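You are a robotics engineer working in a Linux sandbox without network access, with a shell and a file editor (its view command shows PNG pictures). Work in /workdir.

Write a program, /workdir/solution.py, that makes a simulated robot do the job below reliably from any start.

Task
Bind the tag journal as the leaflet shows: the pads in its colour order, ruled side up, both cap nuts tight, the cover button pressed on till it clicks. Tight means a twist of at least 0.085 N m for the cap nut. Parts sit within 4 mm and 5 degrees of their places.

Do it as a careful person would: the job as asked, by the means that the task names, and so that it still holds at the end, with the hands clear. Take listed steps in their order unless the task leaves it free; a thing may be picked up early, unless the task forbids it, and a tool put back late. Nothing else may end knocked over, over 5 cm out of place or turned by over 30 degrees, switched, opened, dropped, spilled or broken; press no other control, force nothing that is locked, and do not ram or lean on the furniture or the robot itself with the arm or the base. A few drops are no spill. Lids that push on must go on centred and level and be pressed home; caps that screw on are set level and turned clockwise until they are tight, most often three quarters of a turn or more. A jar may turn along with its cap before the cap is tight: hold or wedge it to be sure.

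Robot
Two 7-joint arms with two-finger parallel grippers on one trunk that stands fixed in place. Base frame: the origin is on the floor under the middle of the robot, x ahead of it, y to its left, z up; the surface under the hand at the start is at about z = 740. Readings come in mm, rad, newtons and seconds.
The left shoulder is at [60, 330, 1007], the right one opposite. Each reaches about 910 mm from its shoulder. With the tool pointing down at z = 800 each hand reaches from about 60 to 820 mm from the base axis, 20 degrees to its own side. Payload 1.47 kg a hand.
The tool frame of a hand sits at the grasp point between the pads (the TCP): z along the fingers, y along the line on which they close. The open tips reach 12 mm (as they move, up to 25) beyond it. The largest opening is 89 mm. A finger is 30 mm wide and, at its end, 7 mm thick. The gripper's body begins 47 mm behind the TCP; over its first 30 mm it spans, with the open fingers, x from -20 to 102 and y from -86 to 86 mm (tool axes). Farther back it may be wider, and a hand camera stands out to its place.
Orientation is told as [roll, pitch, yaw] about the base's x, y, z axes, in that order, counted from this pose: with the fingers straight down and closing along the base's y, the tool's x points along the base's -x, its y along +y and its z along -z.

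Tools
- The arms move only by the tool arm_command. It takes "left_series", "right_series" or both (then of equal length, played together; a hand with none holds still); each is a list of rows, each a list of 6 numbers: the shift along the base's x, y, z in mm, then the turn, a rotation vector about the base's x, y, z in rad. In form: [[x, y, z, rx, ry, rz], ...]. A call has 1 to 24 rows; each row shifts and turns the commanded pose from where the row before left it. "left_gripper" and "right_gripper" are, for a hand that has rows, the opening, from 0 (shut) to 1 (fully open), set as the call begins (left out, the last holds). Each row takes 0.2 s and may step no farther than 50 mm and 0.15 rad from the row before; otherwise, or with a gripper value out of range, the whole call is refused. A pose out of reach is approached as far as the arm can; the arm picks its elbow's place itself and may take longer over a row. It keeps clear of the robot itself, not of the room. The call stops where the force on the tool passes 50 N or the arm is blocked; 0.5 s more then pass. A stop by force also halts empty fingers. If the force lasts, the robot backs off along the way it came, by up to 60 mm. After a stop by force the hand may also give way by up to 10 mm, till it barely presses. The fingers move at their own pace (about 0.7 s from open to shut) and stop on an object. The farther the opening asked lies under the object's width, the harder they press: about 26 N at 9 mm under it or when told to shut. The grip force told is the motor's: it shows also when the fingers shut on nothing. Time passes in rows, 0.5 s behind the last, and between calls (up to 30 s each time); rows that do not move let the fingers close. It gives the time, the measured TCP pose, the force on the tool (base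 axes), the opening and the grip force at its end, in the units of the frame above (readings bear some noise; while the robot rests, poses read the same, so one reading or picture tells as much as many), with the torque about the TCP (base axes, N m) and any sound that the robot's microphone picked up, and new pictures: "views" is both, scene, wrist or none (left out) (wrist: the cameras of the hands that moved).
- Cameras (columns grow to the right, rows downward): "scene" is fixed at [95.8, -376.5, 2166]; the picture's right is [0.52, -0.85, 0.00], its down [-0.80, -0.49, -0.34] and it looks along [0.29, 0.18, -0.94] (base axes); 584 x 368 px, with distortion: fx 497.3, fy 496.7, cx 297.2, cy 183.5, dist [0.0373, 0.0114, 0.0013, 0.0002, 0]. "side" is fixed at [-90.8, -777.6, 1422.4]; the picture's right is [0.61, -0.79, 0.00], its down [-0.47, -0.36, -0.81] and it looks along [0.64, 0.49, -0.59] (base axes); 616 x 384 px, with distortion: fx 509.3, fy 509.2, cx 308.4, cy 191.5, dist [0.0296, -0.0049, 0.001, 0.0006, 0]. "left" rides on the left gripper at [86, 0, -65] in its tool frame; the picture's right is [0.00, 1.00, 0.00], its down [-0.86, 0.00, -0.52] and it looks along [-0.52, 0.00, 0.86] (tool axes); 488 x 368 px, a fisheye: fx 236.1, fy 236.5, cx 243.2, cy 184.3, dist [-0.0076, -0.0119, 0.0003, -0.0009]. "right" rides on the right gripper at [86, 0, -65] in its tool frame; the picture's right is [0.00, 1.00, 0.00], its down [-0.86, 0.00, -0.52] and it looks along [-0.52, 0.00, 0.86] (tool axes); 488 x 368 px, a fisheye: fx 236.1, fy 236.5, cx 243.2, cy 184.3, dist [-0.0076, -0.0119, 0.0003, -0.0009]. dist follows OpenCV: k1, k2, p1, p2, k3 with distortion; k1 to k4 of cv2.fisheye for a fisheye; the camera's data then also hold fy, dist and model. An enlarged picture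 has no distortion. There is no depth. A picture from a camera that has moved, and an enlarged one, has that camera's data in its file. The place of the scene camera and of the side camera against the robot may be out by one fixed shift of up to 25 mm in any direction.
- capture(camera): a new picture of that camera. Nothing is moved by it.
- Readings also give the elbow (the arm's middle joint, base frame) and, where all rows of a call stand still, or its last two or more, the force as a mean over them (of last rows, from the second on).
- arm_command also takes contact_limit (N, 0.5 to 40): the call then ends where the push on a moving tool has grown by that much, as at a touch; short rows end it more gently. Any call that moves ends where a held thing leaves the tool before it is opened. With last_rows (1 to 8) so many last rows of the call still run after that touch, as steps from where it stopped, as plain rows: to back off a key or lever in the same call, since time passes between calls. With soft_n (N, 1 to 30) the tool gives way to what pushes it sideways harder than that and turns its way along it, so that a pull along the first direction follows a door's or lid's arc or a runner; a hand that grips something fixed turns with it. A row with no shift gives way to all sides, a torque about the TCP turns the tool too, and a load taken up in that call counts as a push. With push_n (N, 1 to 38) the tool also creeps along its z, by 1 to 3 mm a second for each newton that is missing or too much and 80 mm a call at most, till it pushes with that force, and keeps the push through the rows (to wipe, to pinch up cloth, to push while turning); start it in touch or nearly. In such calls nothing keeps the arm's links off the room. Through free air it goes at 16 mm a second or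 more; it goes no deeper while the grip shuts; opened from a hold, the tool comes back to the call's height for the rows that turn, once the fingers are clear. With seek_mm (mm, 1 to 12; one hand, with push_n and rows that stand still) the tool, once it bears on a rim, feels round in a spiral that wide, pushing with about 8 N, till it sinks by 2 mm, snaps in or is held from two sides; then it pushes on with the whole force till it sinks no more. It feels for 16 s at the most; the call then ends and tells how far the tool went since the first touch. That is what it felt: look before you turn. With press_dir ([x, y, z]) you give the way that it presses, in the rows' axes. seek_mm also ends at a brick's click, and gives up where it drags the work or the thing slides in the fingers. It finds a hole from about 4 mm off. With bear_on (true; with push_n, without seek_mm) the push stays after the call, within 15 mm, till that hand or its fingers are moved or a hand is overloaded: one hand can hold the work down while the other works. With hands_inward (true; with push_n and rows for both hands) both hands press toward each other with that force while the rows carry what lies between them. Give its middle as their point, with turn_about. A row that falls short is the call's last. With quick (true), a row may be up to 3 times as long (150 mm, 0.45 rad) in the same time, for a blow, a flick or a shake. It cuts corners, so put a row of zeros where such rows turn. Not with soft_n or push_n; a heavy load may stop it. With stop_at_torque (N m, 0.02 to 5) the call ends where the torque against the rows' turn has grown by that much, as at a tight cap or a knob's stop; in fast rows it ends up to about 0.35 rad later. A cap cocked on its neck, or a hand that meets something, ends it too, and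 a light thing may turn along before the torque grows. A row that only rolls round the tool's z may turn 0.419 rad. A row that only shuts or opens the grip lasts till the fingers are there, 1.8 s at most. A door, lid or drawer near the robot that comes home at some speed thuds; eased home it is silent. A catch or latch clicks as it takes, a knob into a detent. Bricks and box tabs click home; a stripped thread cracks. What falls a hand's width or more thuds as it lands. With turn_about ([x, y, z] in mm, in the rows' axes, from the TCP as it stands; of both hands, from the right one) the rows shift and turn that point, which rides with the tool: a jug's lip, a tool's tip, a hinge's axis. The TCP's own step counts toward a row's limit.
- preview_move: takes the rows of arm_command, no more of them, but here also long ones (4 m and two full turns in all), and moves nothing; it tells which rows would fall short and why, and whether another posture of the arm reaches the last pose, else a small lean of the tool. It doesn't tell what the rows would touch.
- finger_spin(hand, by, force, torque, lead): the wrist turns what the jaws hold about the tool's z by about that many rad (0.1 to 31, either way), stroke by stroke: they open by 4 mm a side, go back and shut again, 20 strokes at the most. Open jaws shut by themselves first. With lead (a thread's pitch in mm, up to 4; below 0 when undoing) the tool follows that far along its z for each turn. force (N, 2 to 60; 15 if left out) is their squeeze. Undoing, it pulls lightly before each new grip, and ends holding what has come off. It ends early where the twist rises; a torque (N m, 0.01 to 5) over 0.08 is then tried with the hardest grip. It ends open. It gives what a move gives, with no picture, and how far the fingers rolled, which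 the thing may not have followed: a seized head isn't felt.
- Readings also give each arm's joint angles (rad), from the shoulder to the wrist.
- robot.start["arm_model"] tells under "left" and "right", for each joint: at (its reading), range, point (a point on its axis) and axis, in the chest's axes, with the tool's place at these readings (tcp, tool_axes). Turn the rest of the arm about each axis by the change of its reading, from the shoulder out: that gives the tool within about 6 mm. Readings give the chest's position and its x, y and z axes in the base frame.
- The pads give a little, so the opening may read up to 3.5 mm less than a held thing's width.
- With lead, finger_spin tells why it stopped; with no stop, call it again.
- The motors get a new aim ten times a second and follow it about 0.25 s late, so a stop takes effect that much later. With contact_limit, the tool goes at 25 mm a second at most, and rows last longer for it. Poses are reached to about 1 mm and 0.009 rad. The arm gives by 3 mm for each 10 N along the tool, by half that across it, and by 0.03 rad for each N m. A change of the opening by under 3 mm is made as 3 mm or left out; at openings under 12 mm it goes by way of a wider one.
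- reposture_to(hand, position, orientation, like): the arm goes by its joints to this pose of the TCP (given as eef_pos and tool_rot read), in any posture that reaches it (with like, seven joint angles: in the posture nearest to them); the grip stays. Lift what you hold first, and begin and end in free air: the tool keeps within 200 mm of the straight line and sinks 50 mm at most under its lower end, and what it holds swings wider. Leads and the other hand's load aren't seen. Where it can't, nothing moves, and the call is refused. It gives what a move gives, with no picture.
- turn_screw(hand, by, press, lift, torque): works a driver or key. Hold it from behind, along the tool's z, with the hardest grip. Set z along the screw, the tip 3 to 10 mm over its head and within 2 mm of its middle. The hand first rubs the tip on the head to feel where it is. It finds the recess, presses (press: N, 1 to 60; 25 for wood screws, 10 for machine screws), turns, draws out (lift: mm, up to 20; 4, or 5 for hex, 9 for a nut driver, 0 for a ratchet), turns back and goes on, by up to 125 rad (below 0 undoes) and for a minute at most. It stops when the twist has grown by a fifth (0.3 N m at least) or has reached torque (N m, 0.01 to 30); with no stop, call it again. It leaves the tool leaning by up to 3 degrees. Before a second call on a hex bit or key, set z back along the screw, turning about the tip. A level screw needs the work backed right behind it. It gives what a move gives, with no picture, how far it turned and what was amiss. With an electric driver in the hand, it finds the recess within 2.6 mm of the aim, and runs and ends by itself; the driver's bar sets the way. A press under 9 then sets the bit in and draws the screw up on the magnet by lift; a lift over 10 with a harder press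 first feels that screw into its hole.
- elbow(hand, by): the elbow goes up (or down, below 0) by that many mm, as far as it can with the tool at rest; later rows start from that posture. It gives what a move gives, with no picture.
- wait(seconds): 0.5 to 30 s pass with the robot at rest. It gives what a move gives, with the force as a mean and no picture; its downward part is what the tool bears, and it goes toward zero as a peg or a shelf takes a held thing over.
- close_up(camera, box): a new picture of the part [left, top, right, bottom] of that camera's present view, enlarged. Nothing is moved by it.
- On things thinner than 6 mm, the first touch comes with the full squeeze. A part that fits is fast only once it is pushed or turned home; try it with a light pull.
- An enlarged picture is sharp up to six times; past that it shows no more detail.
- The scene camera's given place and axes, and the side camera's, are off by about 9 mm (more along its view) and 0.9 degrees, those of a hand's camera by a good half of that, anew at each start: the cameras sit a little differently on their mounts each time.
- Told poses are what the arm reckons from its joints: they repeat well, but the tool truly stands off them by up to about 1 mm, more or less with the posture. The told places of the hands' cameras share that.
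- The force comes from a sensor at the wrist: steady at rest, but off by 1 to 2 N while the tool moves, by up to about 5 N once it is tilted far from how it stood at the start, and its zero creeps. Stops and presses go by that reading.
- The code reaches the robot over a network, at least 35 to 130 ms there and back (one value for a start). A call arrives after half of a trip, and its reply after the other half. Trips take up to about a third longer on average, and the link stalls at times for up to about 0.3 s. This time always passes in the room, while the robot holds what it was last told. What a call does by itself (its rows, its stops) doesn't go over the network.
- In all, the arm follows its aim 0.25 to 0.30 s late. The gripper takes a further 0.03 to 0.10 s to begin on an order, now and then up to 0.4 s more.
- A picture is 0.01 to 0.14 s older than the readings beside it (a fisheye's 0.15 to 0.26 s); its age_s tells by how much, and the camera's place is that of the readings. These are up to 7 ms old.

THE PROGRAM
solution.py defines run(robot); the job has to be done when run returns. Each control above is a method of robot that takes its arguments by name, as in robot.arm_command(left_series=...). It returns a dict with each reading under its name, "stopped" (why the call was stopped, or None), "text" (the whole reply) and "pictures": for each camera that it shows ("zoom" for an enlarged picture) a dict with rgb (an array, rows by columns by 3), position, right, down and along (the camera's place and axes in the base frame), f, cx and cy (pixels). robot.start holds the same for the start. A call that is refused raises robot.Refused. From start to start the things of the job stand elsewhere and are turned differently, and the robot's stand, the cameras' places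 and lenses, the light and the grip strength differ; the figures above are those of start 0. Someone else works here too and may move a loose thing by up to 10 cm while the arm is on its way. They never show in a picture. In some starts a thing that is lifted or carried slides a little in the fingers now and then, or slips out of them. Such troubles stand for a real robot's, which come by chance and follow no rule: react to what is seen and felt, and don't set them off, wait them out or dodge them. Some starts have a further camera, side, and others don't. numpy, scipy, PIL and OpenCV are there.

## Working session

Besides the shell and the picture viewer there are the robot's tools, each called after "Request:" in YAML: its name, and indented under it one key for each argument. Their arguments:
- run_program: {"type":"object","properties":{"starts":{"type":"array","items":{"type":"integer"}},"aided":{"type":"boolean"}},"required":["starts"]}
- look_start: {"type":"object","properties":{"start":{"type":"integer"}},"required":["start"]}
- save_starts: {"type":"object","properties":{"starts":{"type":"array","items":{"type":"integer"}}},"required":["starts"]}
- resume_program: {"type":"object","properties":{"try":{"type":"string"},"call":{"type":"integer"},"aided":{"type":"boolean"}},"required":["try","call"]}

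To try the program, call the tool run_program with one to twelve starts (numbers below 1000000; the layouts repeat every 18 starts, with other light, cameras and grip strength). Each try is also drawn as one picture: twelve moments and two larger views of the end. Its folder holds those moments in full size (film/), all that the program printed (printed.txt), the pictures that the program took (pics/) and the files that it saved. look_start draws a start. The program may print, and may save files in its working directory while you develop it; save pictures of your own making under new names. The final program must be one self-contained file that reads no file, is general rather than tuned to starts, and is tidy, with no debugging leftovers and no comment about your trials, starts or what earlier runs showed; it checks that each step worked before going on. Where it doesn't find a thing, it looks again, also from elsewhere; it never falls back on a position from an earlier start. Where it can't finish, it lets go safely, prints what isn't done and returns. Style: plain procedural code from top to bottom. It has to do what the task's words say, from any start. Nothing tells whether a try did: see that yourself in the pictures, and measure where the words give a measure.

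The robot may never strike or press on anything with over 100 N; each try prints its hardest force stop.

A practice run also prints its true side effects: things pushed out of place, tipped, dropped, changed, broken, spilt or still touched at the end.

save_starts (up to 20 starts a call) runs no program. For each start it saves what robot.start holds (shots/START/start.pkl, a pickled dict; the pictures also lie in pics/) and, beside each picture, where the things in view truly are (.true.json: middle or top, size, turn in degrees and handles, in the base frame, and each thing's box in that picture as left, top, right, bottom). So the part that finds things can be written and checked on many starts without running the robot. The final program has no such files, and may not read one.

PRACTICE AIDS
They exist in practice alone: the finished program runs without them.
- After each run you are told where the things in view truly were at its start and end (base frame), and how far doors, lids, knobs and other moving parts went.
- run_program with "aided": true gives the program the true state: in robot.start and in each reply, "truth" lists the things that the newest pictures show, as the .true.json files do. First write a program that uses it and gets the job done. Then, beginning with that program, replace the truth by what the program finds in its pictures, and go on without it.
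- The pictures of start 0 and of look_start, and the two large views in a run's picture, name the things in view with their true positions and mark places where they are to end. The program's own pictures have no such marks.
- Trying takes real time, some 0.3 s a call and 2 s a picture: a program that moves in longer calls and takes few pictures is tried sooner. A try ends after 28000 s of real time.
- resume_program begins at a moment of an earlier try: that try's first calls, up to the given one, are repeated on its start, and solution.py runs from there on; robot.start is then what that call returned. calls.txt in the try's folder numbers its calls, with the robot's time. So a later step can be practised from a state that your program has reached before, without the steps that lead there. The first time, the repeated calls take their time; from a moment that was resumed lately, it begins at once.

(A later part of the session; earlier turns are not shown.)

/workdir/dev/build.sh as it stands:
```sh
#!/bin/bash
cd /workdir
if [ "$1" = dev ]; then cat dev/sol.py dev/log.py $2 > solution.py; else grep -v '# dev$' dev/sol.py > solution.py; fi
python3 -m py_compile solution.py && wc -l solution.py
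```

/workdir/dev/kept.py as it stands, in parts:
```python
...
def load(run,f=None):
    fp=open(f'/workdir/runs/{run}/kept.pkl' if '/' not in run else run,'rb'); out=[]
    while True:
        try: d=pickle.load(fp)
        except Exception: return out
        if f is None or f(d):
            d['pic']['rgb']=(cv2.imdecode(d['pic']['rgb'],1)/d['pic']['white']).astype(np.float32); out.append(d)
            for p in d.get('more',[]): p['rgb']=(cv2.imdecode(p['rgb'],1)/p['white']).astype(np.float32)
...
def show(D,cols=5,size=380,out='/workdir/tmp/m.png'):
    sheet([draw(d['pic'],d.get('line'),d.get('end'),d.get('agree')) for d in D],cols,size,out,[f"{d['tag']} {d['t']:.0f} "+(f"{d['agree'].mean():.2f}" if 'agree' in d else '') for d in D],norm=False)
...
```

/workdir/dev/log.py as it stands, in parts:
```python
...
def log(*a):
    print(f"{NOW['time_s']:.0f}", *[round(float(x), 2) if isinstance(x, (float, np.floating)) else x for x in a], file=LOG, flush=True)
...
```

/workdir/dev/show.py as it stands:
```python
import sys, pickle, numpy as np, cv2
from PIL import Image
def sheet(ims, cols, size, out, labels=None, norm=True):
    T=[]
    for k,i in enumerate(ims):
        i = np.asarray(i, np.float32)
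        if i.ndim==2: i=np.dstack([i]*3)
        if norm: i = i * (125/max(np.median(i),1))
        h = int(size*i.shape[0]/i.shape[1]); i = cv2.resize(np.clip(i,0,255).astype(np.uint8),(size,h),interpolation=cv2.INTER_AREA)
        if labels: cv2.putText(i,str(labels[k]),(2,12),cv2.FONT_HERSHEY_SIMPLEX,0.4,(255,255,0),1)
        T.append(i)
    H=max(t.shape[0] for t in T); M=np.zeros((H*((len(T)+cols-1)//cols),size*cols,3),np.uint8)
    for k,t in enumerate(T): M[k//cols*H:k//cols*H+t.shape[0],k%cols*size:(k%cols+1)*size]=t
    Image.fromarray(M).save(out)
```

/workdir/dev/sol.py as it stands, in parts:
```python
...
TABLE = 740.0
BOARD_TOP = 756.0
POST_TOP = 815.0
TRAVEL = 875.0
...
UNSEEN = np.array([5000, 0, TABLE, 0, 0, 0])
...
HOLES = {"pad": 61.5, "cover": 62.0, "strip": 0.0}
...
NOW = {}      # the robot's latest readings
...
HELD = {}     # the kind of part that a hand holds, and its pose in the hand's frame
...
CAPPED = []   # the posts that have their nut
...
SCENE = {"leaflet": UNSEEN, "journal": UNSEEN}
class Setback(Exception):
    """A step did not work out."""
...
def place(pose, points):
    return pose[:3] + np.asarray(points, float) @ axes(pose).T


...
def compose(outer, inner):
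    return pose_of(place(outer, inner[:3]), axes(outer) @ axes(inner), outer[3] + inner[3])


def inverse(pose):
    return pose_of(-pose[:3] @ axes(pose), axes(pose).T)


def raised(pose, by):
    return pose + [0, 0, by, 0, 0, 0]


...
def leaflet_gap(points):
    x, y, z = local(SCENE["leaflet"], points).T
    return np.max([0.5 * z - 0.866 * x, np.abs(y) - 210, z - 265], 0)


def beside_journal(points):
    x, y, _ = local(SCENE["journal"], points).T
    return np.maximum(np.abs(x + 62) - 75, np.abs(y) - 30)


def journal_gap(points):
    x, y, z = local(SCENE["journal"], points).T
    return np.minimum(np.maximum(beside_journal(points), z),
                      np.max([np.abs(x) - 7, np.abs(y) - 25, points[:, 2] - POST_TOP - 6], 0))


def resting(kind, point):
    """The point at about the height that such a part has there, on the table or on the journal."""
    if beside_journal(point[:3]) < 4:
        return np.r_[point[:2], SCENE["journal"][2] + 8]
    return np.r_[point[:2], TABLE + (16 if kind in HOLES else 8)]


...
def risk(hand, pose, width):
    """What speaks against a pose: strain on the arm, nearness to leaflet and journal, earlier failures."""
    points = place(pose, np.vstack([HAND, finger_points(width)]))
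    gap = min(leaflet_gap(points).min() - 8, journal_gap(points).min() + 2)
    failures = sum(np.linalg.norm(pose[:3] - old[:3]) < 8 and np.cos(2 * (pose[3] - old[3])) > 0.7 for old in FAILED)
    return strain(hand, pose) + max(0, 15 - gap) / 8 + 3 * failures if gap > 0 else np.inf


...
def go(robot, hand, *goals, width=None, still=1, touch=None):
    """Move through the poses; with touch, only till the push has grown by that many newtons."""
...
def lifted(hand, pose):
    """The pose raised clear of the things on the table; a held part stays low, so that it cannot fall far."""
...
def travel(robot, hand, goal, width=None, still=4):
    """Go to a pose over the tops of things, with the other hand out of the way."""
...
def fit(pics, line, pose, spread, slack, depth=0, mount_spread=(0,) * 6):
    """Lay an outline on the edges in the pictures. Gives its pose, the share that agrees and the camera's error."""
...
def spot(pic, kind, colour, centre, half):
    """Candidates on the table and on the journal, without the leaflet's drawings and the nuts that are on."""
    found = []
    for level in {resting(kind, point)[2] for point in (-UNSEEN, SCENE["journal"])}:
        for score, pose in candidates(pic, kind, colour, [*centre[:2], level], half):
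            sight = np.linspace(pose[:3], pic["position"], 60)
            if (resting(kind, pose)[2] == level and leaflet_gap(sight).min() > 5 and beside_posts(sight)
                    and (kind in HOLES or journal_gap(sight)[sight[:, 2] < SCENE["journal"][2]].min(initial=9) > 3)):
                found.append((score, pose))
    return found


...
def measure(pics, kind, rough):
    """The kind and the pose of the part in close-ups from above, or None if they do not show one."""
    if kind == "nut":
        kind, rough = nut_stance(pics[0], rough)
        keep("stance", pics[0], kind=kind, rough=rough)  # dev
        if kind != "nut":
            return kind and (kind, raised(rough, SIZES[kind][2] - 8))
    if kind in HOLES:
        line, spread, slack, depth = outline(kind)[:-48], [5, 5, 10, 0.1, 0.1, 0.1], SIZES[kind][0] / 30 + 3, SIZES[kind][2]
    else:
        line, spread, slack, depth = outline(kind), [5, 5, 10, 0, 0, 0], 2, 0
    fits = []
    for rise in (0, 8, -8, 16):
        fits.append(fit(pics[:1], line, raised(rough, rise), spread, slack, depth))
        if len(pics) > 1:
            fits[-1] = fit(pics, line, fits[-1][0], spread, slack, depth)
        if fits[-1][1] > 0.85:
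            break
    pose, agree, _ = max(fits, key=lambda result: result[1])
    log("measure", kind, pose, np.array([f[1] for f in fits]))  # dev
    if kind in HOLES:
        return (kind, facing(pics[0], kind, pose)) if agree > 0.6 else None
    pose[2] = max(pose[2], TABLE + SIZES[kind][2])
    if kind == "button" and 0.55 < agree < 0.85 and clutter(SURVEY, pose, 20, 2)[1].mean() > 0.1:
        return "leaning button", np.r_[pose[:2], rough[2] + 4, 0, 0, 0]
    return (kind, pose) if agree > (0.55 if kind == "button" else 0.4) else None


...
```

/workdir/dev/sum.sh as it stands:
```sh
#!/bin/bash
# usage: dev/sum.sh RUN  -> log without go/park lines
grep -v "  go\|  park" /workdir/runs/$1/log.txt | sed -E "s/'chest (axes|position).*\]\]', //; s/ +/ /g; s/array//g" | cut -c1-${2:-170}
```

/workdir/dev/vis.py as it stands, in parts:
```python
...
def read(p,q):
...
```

View /workdir/tmp/m.png

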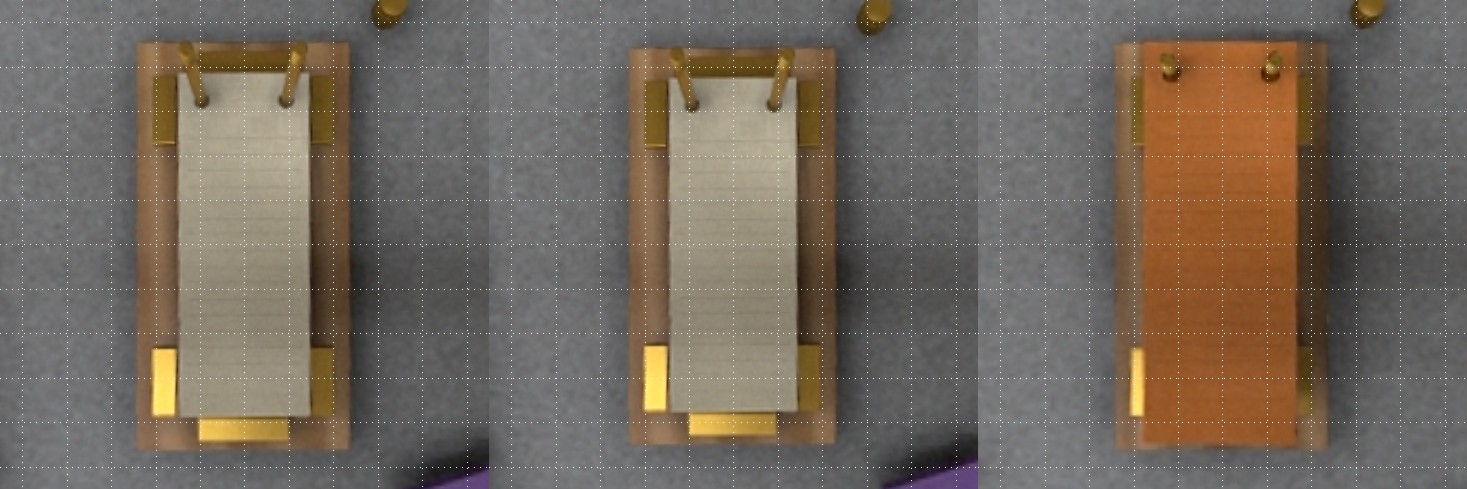

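```bash
cd /workdir; python3 - <<'E'
s=open('dev/sol.py').read()
def rep(a,b,n=1):
    global s
    assert s.count(a)==n,(a,s.count(a))
    s=s.replace(a,b)
rep("BOARD_TOP = 756.0\n","CRADLE_TOP = 751.0\nBOARD_TOP = 756.0\n")
rep('''    """The point at about the height that such a part has there, on the table or on the journal."""
    if beside_journal(point[:3]) < 4:
        return np.r_[point[:2], SCENE["journal"][2] + 8]
    return np.r_[point[:2], TABLE + (16 if kind in HOLES else 8)]
''','''    """The point at about the height that such a part has there: on the journal, its cradle or the table."""
    beside = beside_journal(point[:3])
    if beside < 4:
        return np.r_[point[:2], SCENE["journal"][2] + 8]
    return np.r_[point[:2], TABLE + 16 if kind in HOLES else (CRADLE_TOP if beside < 17 else TABLE) + 8]
''')
rep('''    gap = min(leaflet_gap(points).min() - 8, journal_gap(points).min() + 2)
''','''    cradle_gap = np.maximum(beside_journal(points) - 17, 3 * (points[:, 2] - CRADLE_TOP))
    gap = min(leaflet_gap(points).min() - 8, journal_gap(points).min() + 2, cradle_gap.min() + 6)
''')
rep('''for level in {resting(kind, point)[2] for point in (-UNSEEN, SCENE["journal"])}:''','''for level in {resting(kind, place(SCENE["journal"], [0, y, 0]))[2] for y in (0, 40, 100)}:''')
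rep('''        fits.append(fit(pics[:1], line, raised(rough, rise), spread, slack, depth))
        if len(pics) > 1:
            fits[-1] = fit(pics, line, fits[-1][0], spread, slack, depth)
        if fits[-1][1] > 0.85:
            break
    pose, agree, _ = max(fits, key=lambda result: result[1])
''','''        pose, agree, _ = fit(pics[:1], line, rough + [0, 0, rise, 0, tilt, roll], spread, slack, depth)
        if len(pics) > 1:
            pose, both, _ = fit(pics, line, pose, spread, slack, depth)
            agree = (agree + both) / 2
        fits.append((pose, agree))
        if agree > 0.85:
            break
    pose, agree = max(fits, key=lambda result: result[1])
''')
rep('''    for rise in (0, 8, -8, 16):
''','''    leaning = [(10, 0.4, 0), (10, -0.4, 0), (15, 0.7, 0), (0, 0, 0.4), (0, 0, -0.4)] * (kind in HOLES)
    for rise, tilt, roll in [(0, 0, 0), (8, 0, 0), (-8, 0, 0), (16, 0, 0), *leaning]:
''')
open('dev/sol.py','w').write(s)
E
cat > dev/x_drop.py <<'E'

_set_on, DROPPED = set_on, set()
RNG = np.random.default_rng()
def set_on(robot, target, point, pin_top):
    kind, held = HELD["right"]
    key = (kind, SCENE["journal"][2], len(CAPPED))
    if key not in DROPPED:
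        DROPPED.add(key)
        side = RNG.choice([-1, 1])
        if kind in ("pad", "cover"):
            dx, dy = (RNG.uniform(-160, -50), RNG.uniform(-8, 8)) if RNG.random() < 0.6 else (RNG.uniform(-160, -100), side * RNG.uniform(30, 100))
            turn = RNG.normal(0, 0.05)
        else:
            dx, dy, turn = RNG.uniform(-90, 90), side * RNG.uniform(15, 60), RNG.normal(0, 0.2)
        part = compose(SCENE["journal"], np.r_[dx - 62, dy, 0, turn, 0, 0])
        pose = lifted("right", compose(part, inverse(held)))
        travel(robot, "right", pose)
        log("DROP", kind, np.array([dx, dy]))
        go(robot, "right", width=NOW["right_width"] + 6, still=2)
        NOW["right_width"] = 0
        raise Setback("forced drop")
    return _set_on(robot, target, point, pin_top)
E
dev/build.sh dev dev/x_drop.py
```

```text
1154 solution.py
```

Request:
run_program:
  starts: [35,34,28,31]
  aided: true

```text
start 35: the program ran to its end; ended at 899 s after 551 calls; force stops 0; side effects: none; picture: runs/029_start35/film.png
truly, at the start (base frame, mm): paper pad middle [487.0, 139.0, 757.0], turned -86.0 degrees; paper pad middle [418.0, -401.0, 757.0], turned -74.0 degrees; paper pad middle [506.0, -36.0, 757.0], turned -84.0 degrees; paper pad middle [479.0, 227.0, 757.0], turned -86.0 degrees; paper pad middle [467.0, -570.0, 757.0], turned -74.0 degrees; paper pad middle [395.0, -316.0, 757.0], turned -72.0 degrees; paper pad middle [495.0, 51.0, 757.0], turned -86.0 degrees; cover board middle [442.0, -485.0, 758.0], turned -74.0 degrees; binding strip middle [677.0, 67.0, 756.0], turned -97.0 degrees; cap nut middle [711.0, -139.0, 747.0], turned -99.0 degrees; cap nut middle [674.0, -267.0, 747.0], turned 55.0 degrees; cover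 button middle [583.0, -451.0, 746.0], turned 153.0 degrees; back board middle [565.0, -200.0, 783.0], turned -90.0 degrees; paper rest middle [489.0, 95.0, 747.0], turned -85.0 degrees; paper rest middle [427.0, -444.0, 747.0], turned -74.0 degrees; leaflet middle [856.0, -209.0, 873.0], turned -86.0 degrees
truly, at the end (base frame, mm): paper pad middle [565.0, -200.0, 759.0], turned -90.0 degrees; paper pad middle [566.0, -199.0, 765.0], turned -90.0 degrees; paper pad middle [566.0, -198.0, 771.0], turned -90.0 degrees; paper pad middle [478.0, -193.0, 771.0], turned -90.0 degrees; paper pad middle [467.0, -570.0, 757.0], turned -74.0 degrees; paper pad middle [395.0, -316.0, 757.0], turned -72.0 degrees; paper pad middle [495.0, 51.0, 757.0], turned -86.0 degrees; cover board middle [442.0, -485.0, 758.0], turned -74.0 degrees; binding strip middle [677.0, 67.0, 756.0], turned -97.0 degrees; cap nut middle [711.0, -139.0, 747.0], turned -99.0 degrees; cap nut middle [674.0, -267.0, 747.0], turned 55.0 degrees; cover button middle [583.0, -451.0, 746.0], turned 153.0 degrees; paper rest middle [427.0, -444.0, 747.0], turned -74.0 degrees; fittings board middle [697.0, -500.0, 743.0], turned -90.0 degrees
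pad 1: forced drop
pad 2: forced drop
pad 3: forced drop
pad 4: forced drop
pad 4: it is not found
pad 4: it is not found
pad 4: it is not found
pad 4: it is not found
pad 4: it is not found
pad 4: it is not found
pad 4: it is not found
pad 4: it is not found
pad 4: it is not found
pad 4: it is not found
pad 4: it is not found
Not done: pad 4, pad 5, pad 6, pad 7, cover, strip, first cap nut, second cap nut, button

start 34: the program ran to its end; ended at 2046 s after 960 calls; force stops 0; side effects: none; picture: runs/029_start34/film.png
truly, at the start (base frame, mm): paper pad middle [427.0, 165.0, 757.0], turned -73.0 degrees; paper pad middle [515.0, -373.0, 757.0], turned -100.0 degrees; paper pad middle [486.0, -1.0, 757.0], turned -71.0 degrees; paper pad middle [400.0, 248.0, 757.0], turned -73.0 degrees; paper pad middle [485.0, -547.0, 757.0], turned -100.0 degrees; paper pad middle [532.0, -287.0, 757.0], turned -99.0 degrees; paper pad middle [455.0, 81.0, 757.0], turned -73.0 degrees; cover board middle [499.0, -460.0, 758.0], turned -100.0 degrees; binding strip middle [663.0, 189.0, 756.0], turned -93.0 degrees; cap nut middle [604.0, -52.0, 747.0], turned 0.0 degrees; cap nut middle [676.0, -307.0, 747.0], turned 123.0 degrees; cover button middle [829.0, -435.0, 746.0], turned 21.0 degrees; paper rest middle [440.0, 122.0, 747.0], turned -72.0 degrees; fittings board middle [661.0, 154.0, 747.0], turned -93.0 degrees; back board middle [565.0, -150.0, 783.0], turned -90.0 degrees
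truly, at the end (base frame, mm): paper pad middle [566.0, -150.0, 759.0], turned -91.0 degrees; paper pad middle [566.0, -150.0, 765.0], turned -91.0 degrees; paper pad middle [566.0, -149.0, 771.0], turned -91.0 degrees; paper pad middle [566.0, -149.0, 777.0], turned -90.0 degrees; paper pad middle [566.0, -149.0, 783.0], turned -91.0 degrees; paper pad middle [566.0, -149.0, 789.0], turned -91.0 degrees; paper pad middle [566.0, -150.0, 795.0], turned -91.0 degrees; cover board middle [565.0, -149.0, 802.0], turned -91.0 degrees; binding strip middle [627.0, -150.0, 804.0], turned 89.0 degrees; cap nut middle [627.0, -168.0, 814.0], turned 104.0 degrees; cap nut middle [627.0, -132.0, 814.0], turned 100.0 degrees; cover button middle [530.0, -149.0, 808.0], turned 44.0 degrees; paper rest middle [538.0, -434.0, 747.0], turned -115.0 degrees; fittings board middle [697.0, -450.0, 743.0], turned -90.0 degrees
pad 1: forced drop
pad 1: the fingers did not close on it
pad 1: stopped in row 8 (right hand): the held thing left the tool
pad 1: stopped in row 1 (right hand): the held thing left the tool
pad 1: stopped in row 5 (right hand): the held thing left the tool
pad 2: forced drop
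pad 2: stopped in row 9 (right hand): the held thing left the tool
pad 3: forced drop
pad 4: forced drop
pad 5: forced drop
pad 6: forced drop
pad 7: forced drop
cover: forced drop
cover: it is not found
strip: forced drop
strip: the fingers did not close on it
strip: the fingers did not close on it
strip: the fingers did not close on it
strip: the fingers did not close on it
strip: the fingers did not close on it
strip: the fingers did not close on it
strip: the fingers did not close on it
strip: the fingers did not close on it
strip: the fingers did not close on it
strip: the fingers did not close on it
first cap nut: forced drop
second cap nut: forced drop
second cap nut: stopped in row 7 (right hand): the held thing left the tool
button: forced drop
The journal is bound.

start 28: the program ran to its end; ended at 1453 s after 793 calls; force stops 0; side effects: none; picture: runs/029_start28/film.png
truly, at the start (base frame, mm): paper pad middle [541.0, 174.0, 757.0], turned -87.0 degrees; paper pad middle [463.0, -358.0, 757.0], turned -95.0 degrees; paper pad middle [558.0, -1.0, 757.0], turned -85.0 degrees; paper pad middle [534.0, 262.0, 757.0], turned -87.0 degrees; paper pad middle [449.0, -534.0, 757.0], turned -95.0 degrees; paper pad middle [472.0, -271.0, 757.0], turned -93.0 degrees; paper pad middle [548.0, 87.0, 757.0], turned -87.0 degrees; cover board middle [455.0, -446.0, 758.0], turned -95.0 degrees; binding strip middle [669.0, 184.0, 756.0], turned -95.0 degrees; cap nut middle [794.0, 95.0, 747.0], turned -79.0 degrees; cap nut middle [681.0, -290.0, 747.0], turned -100.0 degrees; cover button middle [802.0, -484.0, 746.0], turned -20.0 degrees; back board middle [565.0, -150.0, 783.0], turned -90.0 degrees; paper rest middle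 [543.0, 130.0, 747.0], turned -86.0 degrees; fittings board middle [666.0, 149.0, 747.0], turned -95.0 degrees; paper rest middle [456.0, -402.0, 747.0], turned -95.0 degrees
truly, at the end (base frame, mm): paper pad middle [565.0, -149.0, 759.0], turned -91.0 degrees; paper pad middle [566.0, -149.0, 765.0], turned -91.0 degrees; paper pad middle [565.0, -149.0, 771.0], turned -91.0 degrees; paper pad middle [566.0, -149.0, 777.0], turned -91.0 degrees; paper pad middle [566.0, -149.0, 783.0], turned -91.0 degrees; paper pad middle [565.0, -149.0, 789.0], turned -91.0 degrees; paper pad middle [565.0, -149.0, 795.0], turned -91.0 degrees; cover board middle [565.0, -152.0, 802.0], turned -89.0 degrees; binding strip middle [626.0, -151.0, 804.0], turned 91.0 degrees; cap nut middle [744.0, -63.0, 747.0], turned 59.0 degrees; cap nut middle [627.0, -132.0, 814.0], turned -90.0 degrees; cover button middle [802.0, -484.0, 746.0], turned -20.0 degrees; paper rest middle [456.0, -402.0, 747.0], turned -95.0 degrees; fittings board middle [697.0, -450.0, 743.0], turned -90.0 degrees
pad 1: forced drop
pad 2: forced drop
pad 3: forced drop
pad 4: forced drop
pad 5: forced drop
pad 6: forced drop
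pad 7: forced drop
cover: forced drop
strip: forced drop
strip: it is not found
first cap nut: the fingers did not close on it
first cap nut: forced drop
first cap nut: it is not down and tight
first cap nut: it is out of reach
first cap nut: it is out of reach
first cap nut: it is out of reach
first cap nut: it is out of reach
first cap nut: it is out of reach
first cap nut: it is out of reach
first cap nut: it is out of reach
first cap nut: it is out of reach
first cap nut: it is out of reach
Not done: first cap nut, second cap nut, button

start 31: the program ran to its end; ended at 1171 s after 660 calls; force stops 0; side effects: none; picture: runs/029_start31/film.png
truly, at the start (base frame, mm): paper pad middle [565.0, 147.0, 757.0], turned -78.0 degrees; paper pad middle [613.0, -383.0, 757.0], turned -73.0 degrees; paper pad middle [609.0, -24.0, 757.0], turned -76.0 degrees; paper pad middle [545.0, 232.0, 757.0], turned -78.0 degrees; paper pad middle [665.0, -552.0, 757.0], turned -73.0 degrees; paper pad middle [589.0, -299.0, 757.0], turned -72.0 degrees; paper pad middle [585.0, 61.0, 757.0], turned -78.0 degrees; cover board middle [639.0, -468.0, 758.0], turned -73.0 degrees; binding strip middle [779.0, 232.0, 756.0], turned -97.0 degrees; cap nut middle [777.0, -62.0, 747.0], turned -32.0 degrees; cap nut middle [782.0, -328.0, 747.0], turned 155.0 degrees; cover button middle [823.0, -337.0, 746.0], turned 164.0 degrees; paper rest middle [574.0, 104.0, 747.0], turned -77.0 degrees; back board middle [665.0, -150.0, 783.0], turned -90.0 degrees; fittings board middle [775.0, 197.0, 747.0], turned -97.0 degrees; paper rest middle [623.0, -427.0, 747.0], turned -73.0 degrees
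truly, at the end (base frame, mm): paper pad middle [667.0, -150.0, 759.0], turned -90.0 degrees; paper pad middle [667.0, -150.0, 765.0], turned -90.0 degrees; paper pad middle [666.0, -150.0, 771.0], turned -90.0 degrees; paper pad middle [666.0, -150.0, 777.0], turned -90.0 degrees; paper pad middle [667.0, -150.0, 783.0], turned -90.0 degrees; paper pad middle [667.0, -150.0, 789.0], turned -90.0 degrees; paper pad middle [667.0, -151.0, 795.0], turned -90.0 degrees; cover board middle [666.0, -150.0, 802.0], turned -90.0 degrees; binding strip middle [728.0, -150.0, 804.0], turned -90.0 degrees; cap nut middle [777.0, -62.0, 747.0], turned -32.0 degrees; cap nut middle [688.0, -187.0, 759.0], turned 112.0 degrees; cover button middle [823.0, -337.0, 746.0], turned 164.0 degrees; paper rest middle [623.0, -427.0, 747.0], turned -73.0 degrees
pad 1: forced drop
pad 2: forced drop
pad 3: forced drop
pad 4: forced drop
pad 5: forced drop
pad 5: stopped in row 4 (right hand): the held thing left the tool
pad 6: forced drop
pad 6: it could not be brought to its place
pad 7: forced drop
cover: forced drop
cover: the fingers did not close on it
cover: the fingers did not close on it
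strip: forced drop
first cap nut: forced drop
first cap nut: the fingers did not close on it
first cap nut: the fingers did not close on it
first cap nut: the fingers did not close on it
first cap nut: the fingers did not close on it
first cap nut: the fingers did not close on it
first cap nut: the fingers did not close on it
first cap nut: the fingers did not close on it
first cap nut: the fingers did not close on it
first cap nut: the fingers did not close on it
first cap nut: the fingers did not close on it
first cap nut: the fingers did not close on it
Not done: first cap nut, second cap nut, button
```

```bash
cd /workdir; cat > dev/part.sh <<'E'
#!/bin/bash
# usage: dev/part.sh RUN "part" [lines] -> short log of that part from its DROP on
/workdir/dev/sum.sh $1 135 | awk -v p="PART $2" '/PART/{on=index($0,p)>0} on' | sed -n '/DROP/,$p' | grep -v "facing\|pin post\|journal\|blob\|line up" | sed 's/\. /  /g; s/ -0\b/ 0/g; s/  */ /g' | head -${3:-12}
E
chmod +x dev/part.sh; dev/part.sh 029_start35 "pad 4" 8; echo; dev/part.sh 029_start34 "cover" 12; echo; dev/part.sh 029_start34 "strip" 16;  echo; dev/part.sh 029_start31 "pad 6" 14; echo; dev/part.sh 029_start31 "first" 14; echo; dev/part.sh 029_start28 "strip" 12; echo; dev/part.sh 029_start28 "first" 30
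```

```text
320 DROP pad [-85.78 5.81]
321 SETBACK pad 4 forced drop
329 inspect pad 4 [ 484.54 -192.91 756 ] [([ 492.54, -192.91, 782 , 0 ])]
331 inspect pad 4 [ 492.54 -192.91 782 ] [([ 484.54, -192.91, 756 , 0 ])]
333 inspect pad 4 [ 484.54 -192.91 756 ] [([ 492.54, -192.91, 782 , 0 ])]
338 inspect pad 4 [480.34 228.47 756 ] []
347 inspect pad 4 [482.89 228.78 756 ] []
380 inspect pad 4 [ 485.3 -192.36 756 ] []

709 DROP cover [-84.17 6.06]
710 SETBACK cover forced drop
720 inspect cover [ 485.52 -143.19 756 ] [([ 500.95, -144.33, 806 , 0.05])]
722 inspect cover [ 500.95 -144.33 806 ] [([ 516.38, -112.33, 756 , -1.52])]
726 inspect cover [ 516.38 -112.33 756 ] []
731 inspect cover [ 499.34 -460.15 756 ] []
734 inspect cover [ 498.52 -461.76 756 ] []
738 inspect cover [ 562.18 -157.67 806 ] []
740 inspect cover [ 610.06 -155.21 806 ] []
777 inspect cover [ 417.22 -144.69 756 ] [([ 469.94, -145.83, 756 , 0.1 ])]
779 inspect cover [ 469.94 -145.83 756 ] [([ 539.22, -113.83, 756 , 1.52])]
784 inspect cover [ 539.22 -113.83 756 ] []

885 DROP strip [-44.6 -33.45]
886 SETBACK strip forced drop
895 inspect strip [ 517.32 -179.86 810 ] [([ 535.03, -239.28, 756 , 0.63])]
898 inspect strip [ 535.03 -239.28 756 ] [([ 537.32, -243.86, 756 , 0.63])]
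903 measure strip [ 536.44 -243.99 743.42 0.63 0 0.03] [0.82 0.82 0.82 0.82 0.8 0.81 0.78 0.82 0.82]
903 grasp strip 1.25 right [ 532.86 -245.95 760.59 0.63 0 0.03] True
911 pick strip right [ 532.86 -245.95 760.59 0.63 0 0.03] 10.81 70.0
923 draw [ 536.44 -243.99 767.99 0.18 0 0 ] [59.25 -9.47 0 ] [ 596.2 -252.6 769.4 0.18 0 0 ] None
924 SETBACK strip the fingers did not close on it
932 inspect strip [ 536.44 -243.99 756 ] [([ 590.15, -251.99, 756 , 0.63])]
935 inspect strip [ 590.15 -251.99 756 ] [([ 594.15, -253.13, 756 , 0.63])]
939 measure strip [ 594.02 -251.86 742.67 0.62 0.02 0.05] [0.81 0.81 0.81 0.77 0.81 0.8 0.82 0.83 0.81]
939 grasp strip 1.58 right [ 590.51 -253.3 759.91 0.62 0.02 0.05] True
946 pick strip right [ 590.51 -253.3 759.91 0.62 0.02 0.05] 11.19 70.0
958 draw [ 594.02 -251.86 767.25 0.15 0 0 ] [ -3 -17.75 0 ] [ 591.8 -267.7 769.2 0.14 0 0 ] None
959 SETBACK strip the fingers did not close on it

481 DROP pad [-108.34 -49.55]
482 SETBACK pad 6 forced drop
490 inspect pad 6 [ 561.55 -198.47 756 ] [([ 565.55, -206.47, 756 , 0 ])]
490 measure pad [ 565.19 -207.74 754.47 0.02 0.04 0.32] [0.94]
490 grasp pad 6 0.95 right [ 569.19 -212.87 769.68 0.02 0.04 0.32] True
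500 draw [ 565.19 -207.74 779.04 0.24 0 0 ] [ 0.41 -18 0 ] [ 566 -224 777.7 0.24 0 0 ] None
504 inspect pad 6 [ 565.19 -207.74 756 ] [([ 565.19, -215.74, 756 , 0.05])]
504 measure pad [ 566.43 -217.98 752.14 0.07 0.03 0.24] [0.99]
504 grasp pad 6 1.34 right [ 570.07 -222.07 767.76 0.07 0.03 0.24] True
514 draw [ 566.43 -217.98 776.71 0.58 0 0 ] [-29.92 2.23 0 ] [ 538.9 -217.1 778.3 0.59 0.01 0.01] None
518 inspect pad 6 [ 566.43 -217.98 756 ] [([ 538.43, -213.98, 756 , 0.05])]
520 inspect pad 6 [ 538.43 -213.98 756 ] [([ 538.43, -213.98, 756 , 0.05])]
520 measure pad [ 539.75 -216.57 752.14 0.06 0.02 0.24] [0.97]
520 grasp pad 6 0.03 right [ 543.37 -220.63 767.77 0.06 0.02 0.24] True

906 DROP nut [ 15.42 -39.57]
907 SETBACK first cap nut forced drop
917 inspect first cap nut [ 682.61 -190.07 759 ] [([ 688.61, -188.07, 759 , 0 ]), ([ 614.61, -186.07, 759 , 0 ])]
920 stance 0.01 0.35
920 measure nut [ 687.8 -188 789.82 0 0 0 ] [0.8 0.82 0.8 0.77]
920 grasp first cap nut 5.34 right [ 687.8 -199 806.09 1.57 0 0 ] False
929 pick nut right [ 687.8 -199 806.09 1.57 0 0 ] 0.01 5.7
931 SETBACK first cap nut the fingers did not close on it
941 inspect first cap nut [ 687.8 -188 759 ] [([ 687.8, -189 , 759 , 0 ]), ([ 614.8, -186 , 759 , 0 ])]
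944 stance 0.01 0.39
944 measure nut [ 688.65 -187.43 782.06 0 0 0 ] [0.77 0.78 0.8 0.82]
944 grasp first cap nut 8.57 right [ 688.65 -198.43 798.33 1.57 0 0 ] False
953 pick nut right [ 688.65 -198.43 798.33 1.57 0 0 ] 0.03 5.3
955 SETBACK first cap nut the fingers did not close on it

769 DROP strip [48.39 27.95]
770 SETBACK strip forced drop
779 inspect strip [ 610.85 -119.07 810 ] [([625.13, -73.93, 756 , 0.42])]
781 inspect strip [625.13 -73.93 756 ] [([625.7 , -71.64, 756 , 0.42])]
784 measure strip [626.72 -68.79 746.07 0.49 0.18 0 ] [0.81 0.82 0.82 0.78 0.88]
784 grasp strip inf left [627.41 -69.15 763.71 -3.63 0.18 0 ] False
795 draw [626.72 -68.79 770.65 1.23 0 0 ] [14.06 26.5 0 ] [642.6 -42 769.3 1.23 0 0 ] None
800 inspect strip [626.72 -68.79 756 ] [([641 , -44.22, 756 , 0.47])]
803 inspect strip [641 -44.22 756 ] []
816 inspect strip [670.98 185.19 756 ] []
823 inspect strip [ 449.52 -401.06 756 ] []
825 inspect strip [ 454.67 -313.63 756 ] []

1051 DROP nut [ 67.79 -16.46]
1052 SETBACK first cap nut forced drop
1060 inspect first cap nut [ 633.78 -165.24 815 ] [([ 683.78, -291.24, 748 , 0 ]), ([ 643.78, -181.24, 815 , 0 ])]
1063 inspect first cap nut [ 683.78 -291.24 748 ] [([ 680.78, -290.24, 748 , 0 ]), ([ 649.78, -155.24, 759 , 0 ])]
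1066 stance 0.01 0.08
1066 measure nut [ 680.96 -290.57 752.69 0 0 0 ] [0.81 0.82 0.81 0.81]
1066 grasp first cap nut 0.01 right [ 680.96 -290.57 769.27 0 0 0 ] True
1073 pick nut right [ 680.96 -290.57 769.27 0 0 0 ] 0.07 13.5
1076 in hand nut [ 0.45 0.22 -16.44 0 0.01 0 ] [-0.45 0.3 0.24 0 0.01 0 ] [0.9]
1083 lower 0.36 True
1125 spin [ 626.9 -131.5 840.5 -2.59 0.01 0 ] ['fingers rolled: 12.008', 'strokes: 5']
1173 spin [ 626.3 -132.6 841.1 -2.02 0 0.01] ['fingers rolled: 12.008', 'strokes: 5']
1221 spin [ 626.7 -132.8 841.1 -1.46 0.01 0.01] ['fingers rolled: 12.008', 'strokes: 5']
1247 spin [ 626.5 -131.3 845.7 0.17 0 0 ] ['fingers rolled: 1.484', 'strokes: 2', 'stopped: the grip shut on nothing']
1249 seated nut [-0.32 -2.21 0.39 0 0 0 ] 0.95 []
1249 SETBACK first cap nut it is not down and tight
1258 inspect first cap nut [ 627.3 -130.51 815 ] [([ 626.3 , -134.51, 815 , 0 ]), ([ 649.3 , -187.51, 759 , 0 ])]
1272 inspect first cap nut [793.56 94.14 748 ] []
1280 inspect first cap nut [ 683.57 -290.39 748 ] []
1284 inspect first cap nut [ 489.11 -110.7 759 ] [([ 482.11, -183.7 , 759 , 0 ])]
1286 inspect first cap nut [ 482.11 -183.7 759 ] [([ 483.11, -162.7 , 759 , 0 ]), ([ 496.11, -185.7 , 759 , 0 ])]
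1288 inspect first cap nut [ 483.11 -162.7 759 ] [([ 484.11, -161.7 , 759 , 0 ]), ([ 483.11, -136.7 , 759 , 0 ])]
1294 inspect first cap nut [ 617.48 -188.9 759 ] [([ 625.48, -130.9 , 815 , 0 ]), ([ 515.48, -186.9 , 759 , 0 ])]
1296 inspect first cap nut [ 625.48 -130.9 815 ] [([ 625.48, -134.9 , 815 , 0 ]), ([ 649.48, -187.9 , 759 , 0 ])]
1301 inspect first cap nut [ 482.11 -161.7 759 ] [([ 483.11, -161.7 , 759 , 0 ]), ([ 483.11, -137.7 , 759 , 0 ])]
1343 inspect first cap nut [742.55 -62.49 748 ] [([743.55, -63.49, 748 , 0 ])]
1346 stance 0.09 0.01
1346 ends 129 178
1346 grasp first cap nut inf left [734.38 -58.54 766.27 2.6 0 0 ] False
1346 SETBACK first cap nut it is out of reach
```

```bash
cd /workdir; cat > tmp/drops.py <<'E'
import sys,re; sys.path.insert(0,'dev')
from kept import *
E=[]
for a in sys.argv[1:]:
    run,name=a.split(':')
    L=open(f'runs/{run}/log.txt').read(); L=L[L.index('PART '+name):]
    t=float(re.search(r'(\d+) DROP',L).group(1))
    D=load(run,lambda d:t<d['t']<t+25)
    W=[d for d in D if d['tag']=='wide']; F=[d for d in D if d['tag'] in('fit','stance')]
    if F:
        F=[d for d in F if abs(d['t']-F[0]['t'])<.01]; f=max(F,key=lambda d:d['agree'].mean() if 'agree' in d else 0)
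        if 'agree' in f: f['agree']=f['agree'][:len(f['line'])]
        E.append(f)
    else: E.append(W[0])
show(E,4,400)
E
python3 tmp/drops.py "029_start35:pad 4" 029_start34:cover 029_start34:strip "029_start31:pad 6" 029_start31:first 029_start28:strip 029_start28:first 029_start31:cover
```

```text
(no output)
```

View /workdir/tmp/m.png

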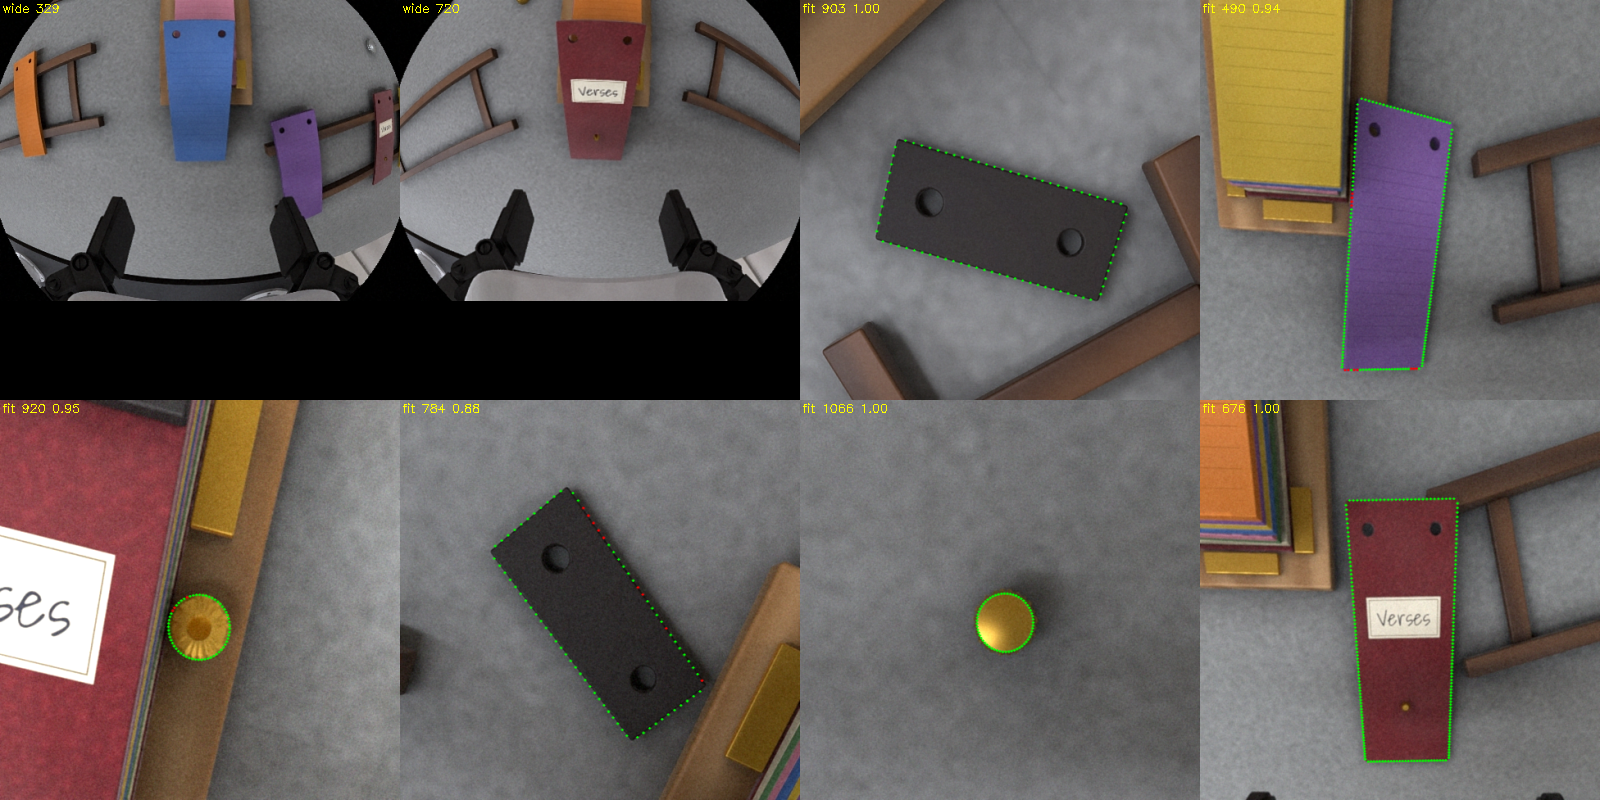

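```bash
cd /workdir && cat dev/build.sh && dev/build.sh && wc -l solution.py dev/sol.py
```

```text
#!/bin/bash
cd /workdir
if [ "$1" = dev ]; then cat dev/sol.py dev/log.py $2 > solution.py; else grep -v '# dev$' dev/sol.py > solution.py; fi
python3 -m py_compile solution.py && wc -l solution.py
1068 solution.py
  1068 solution.py
  1101 dev/sol.py
  2169 total
```

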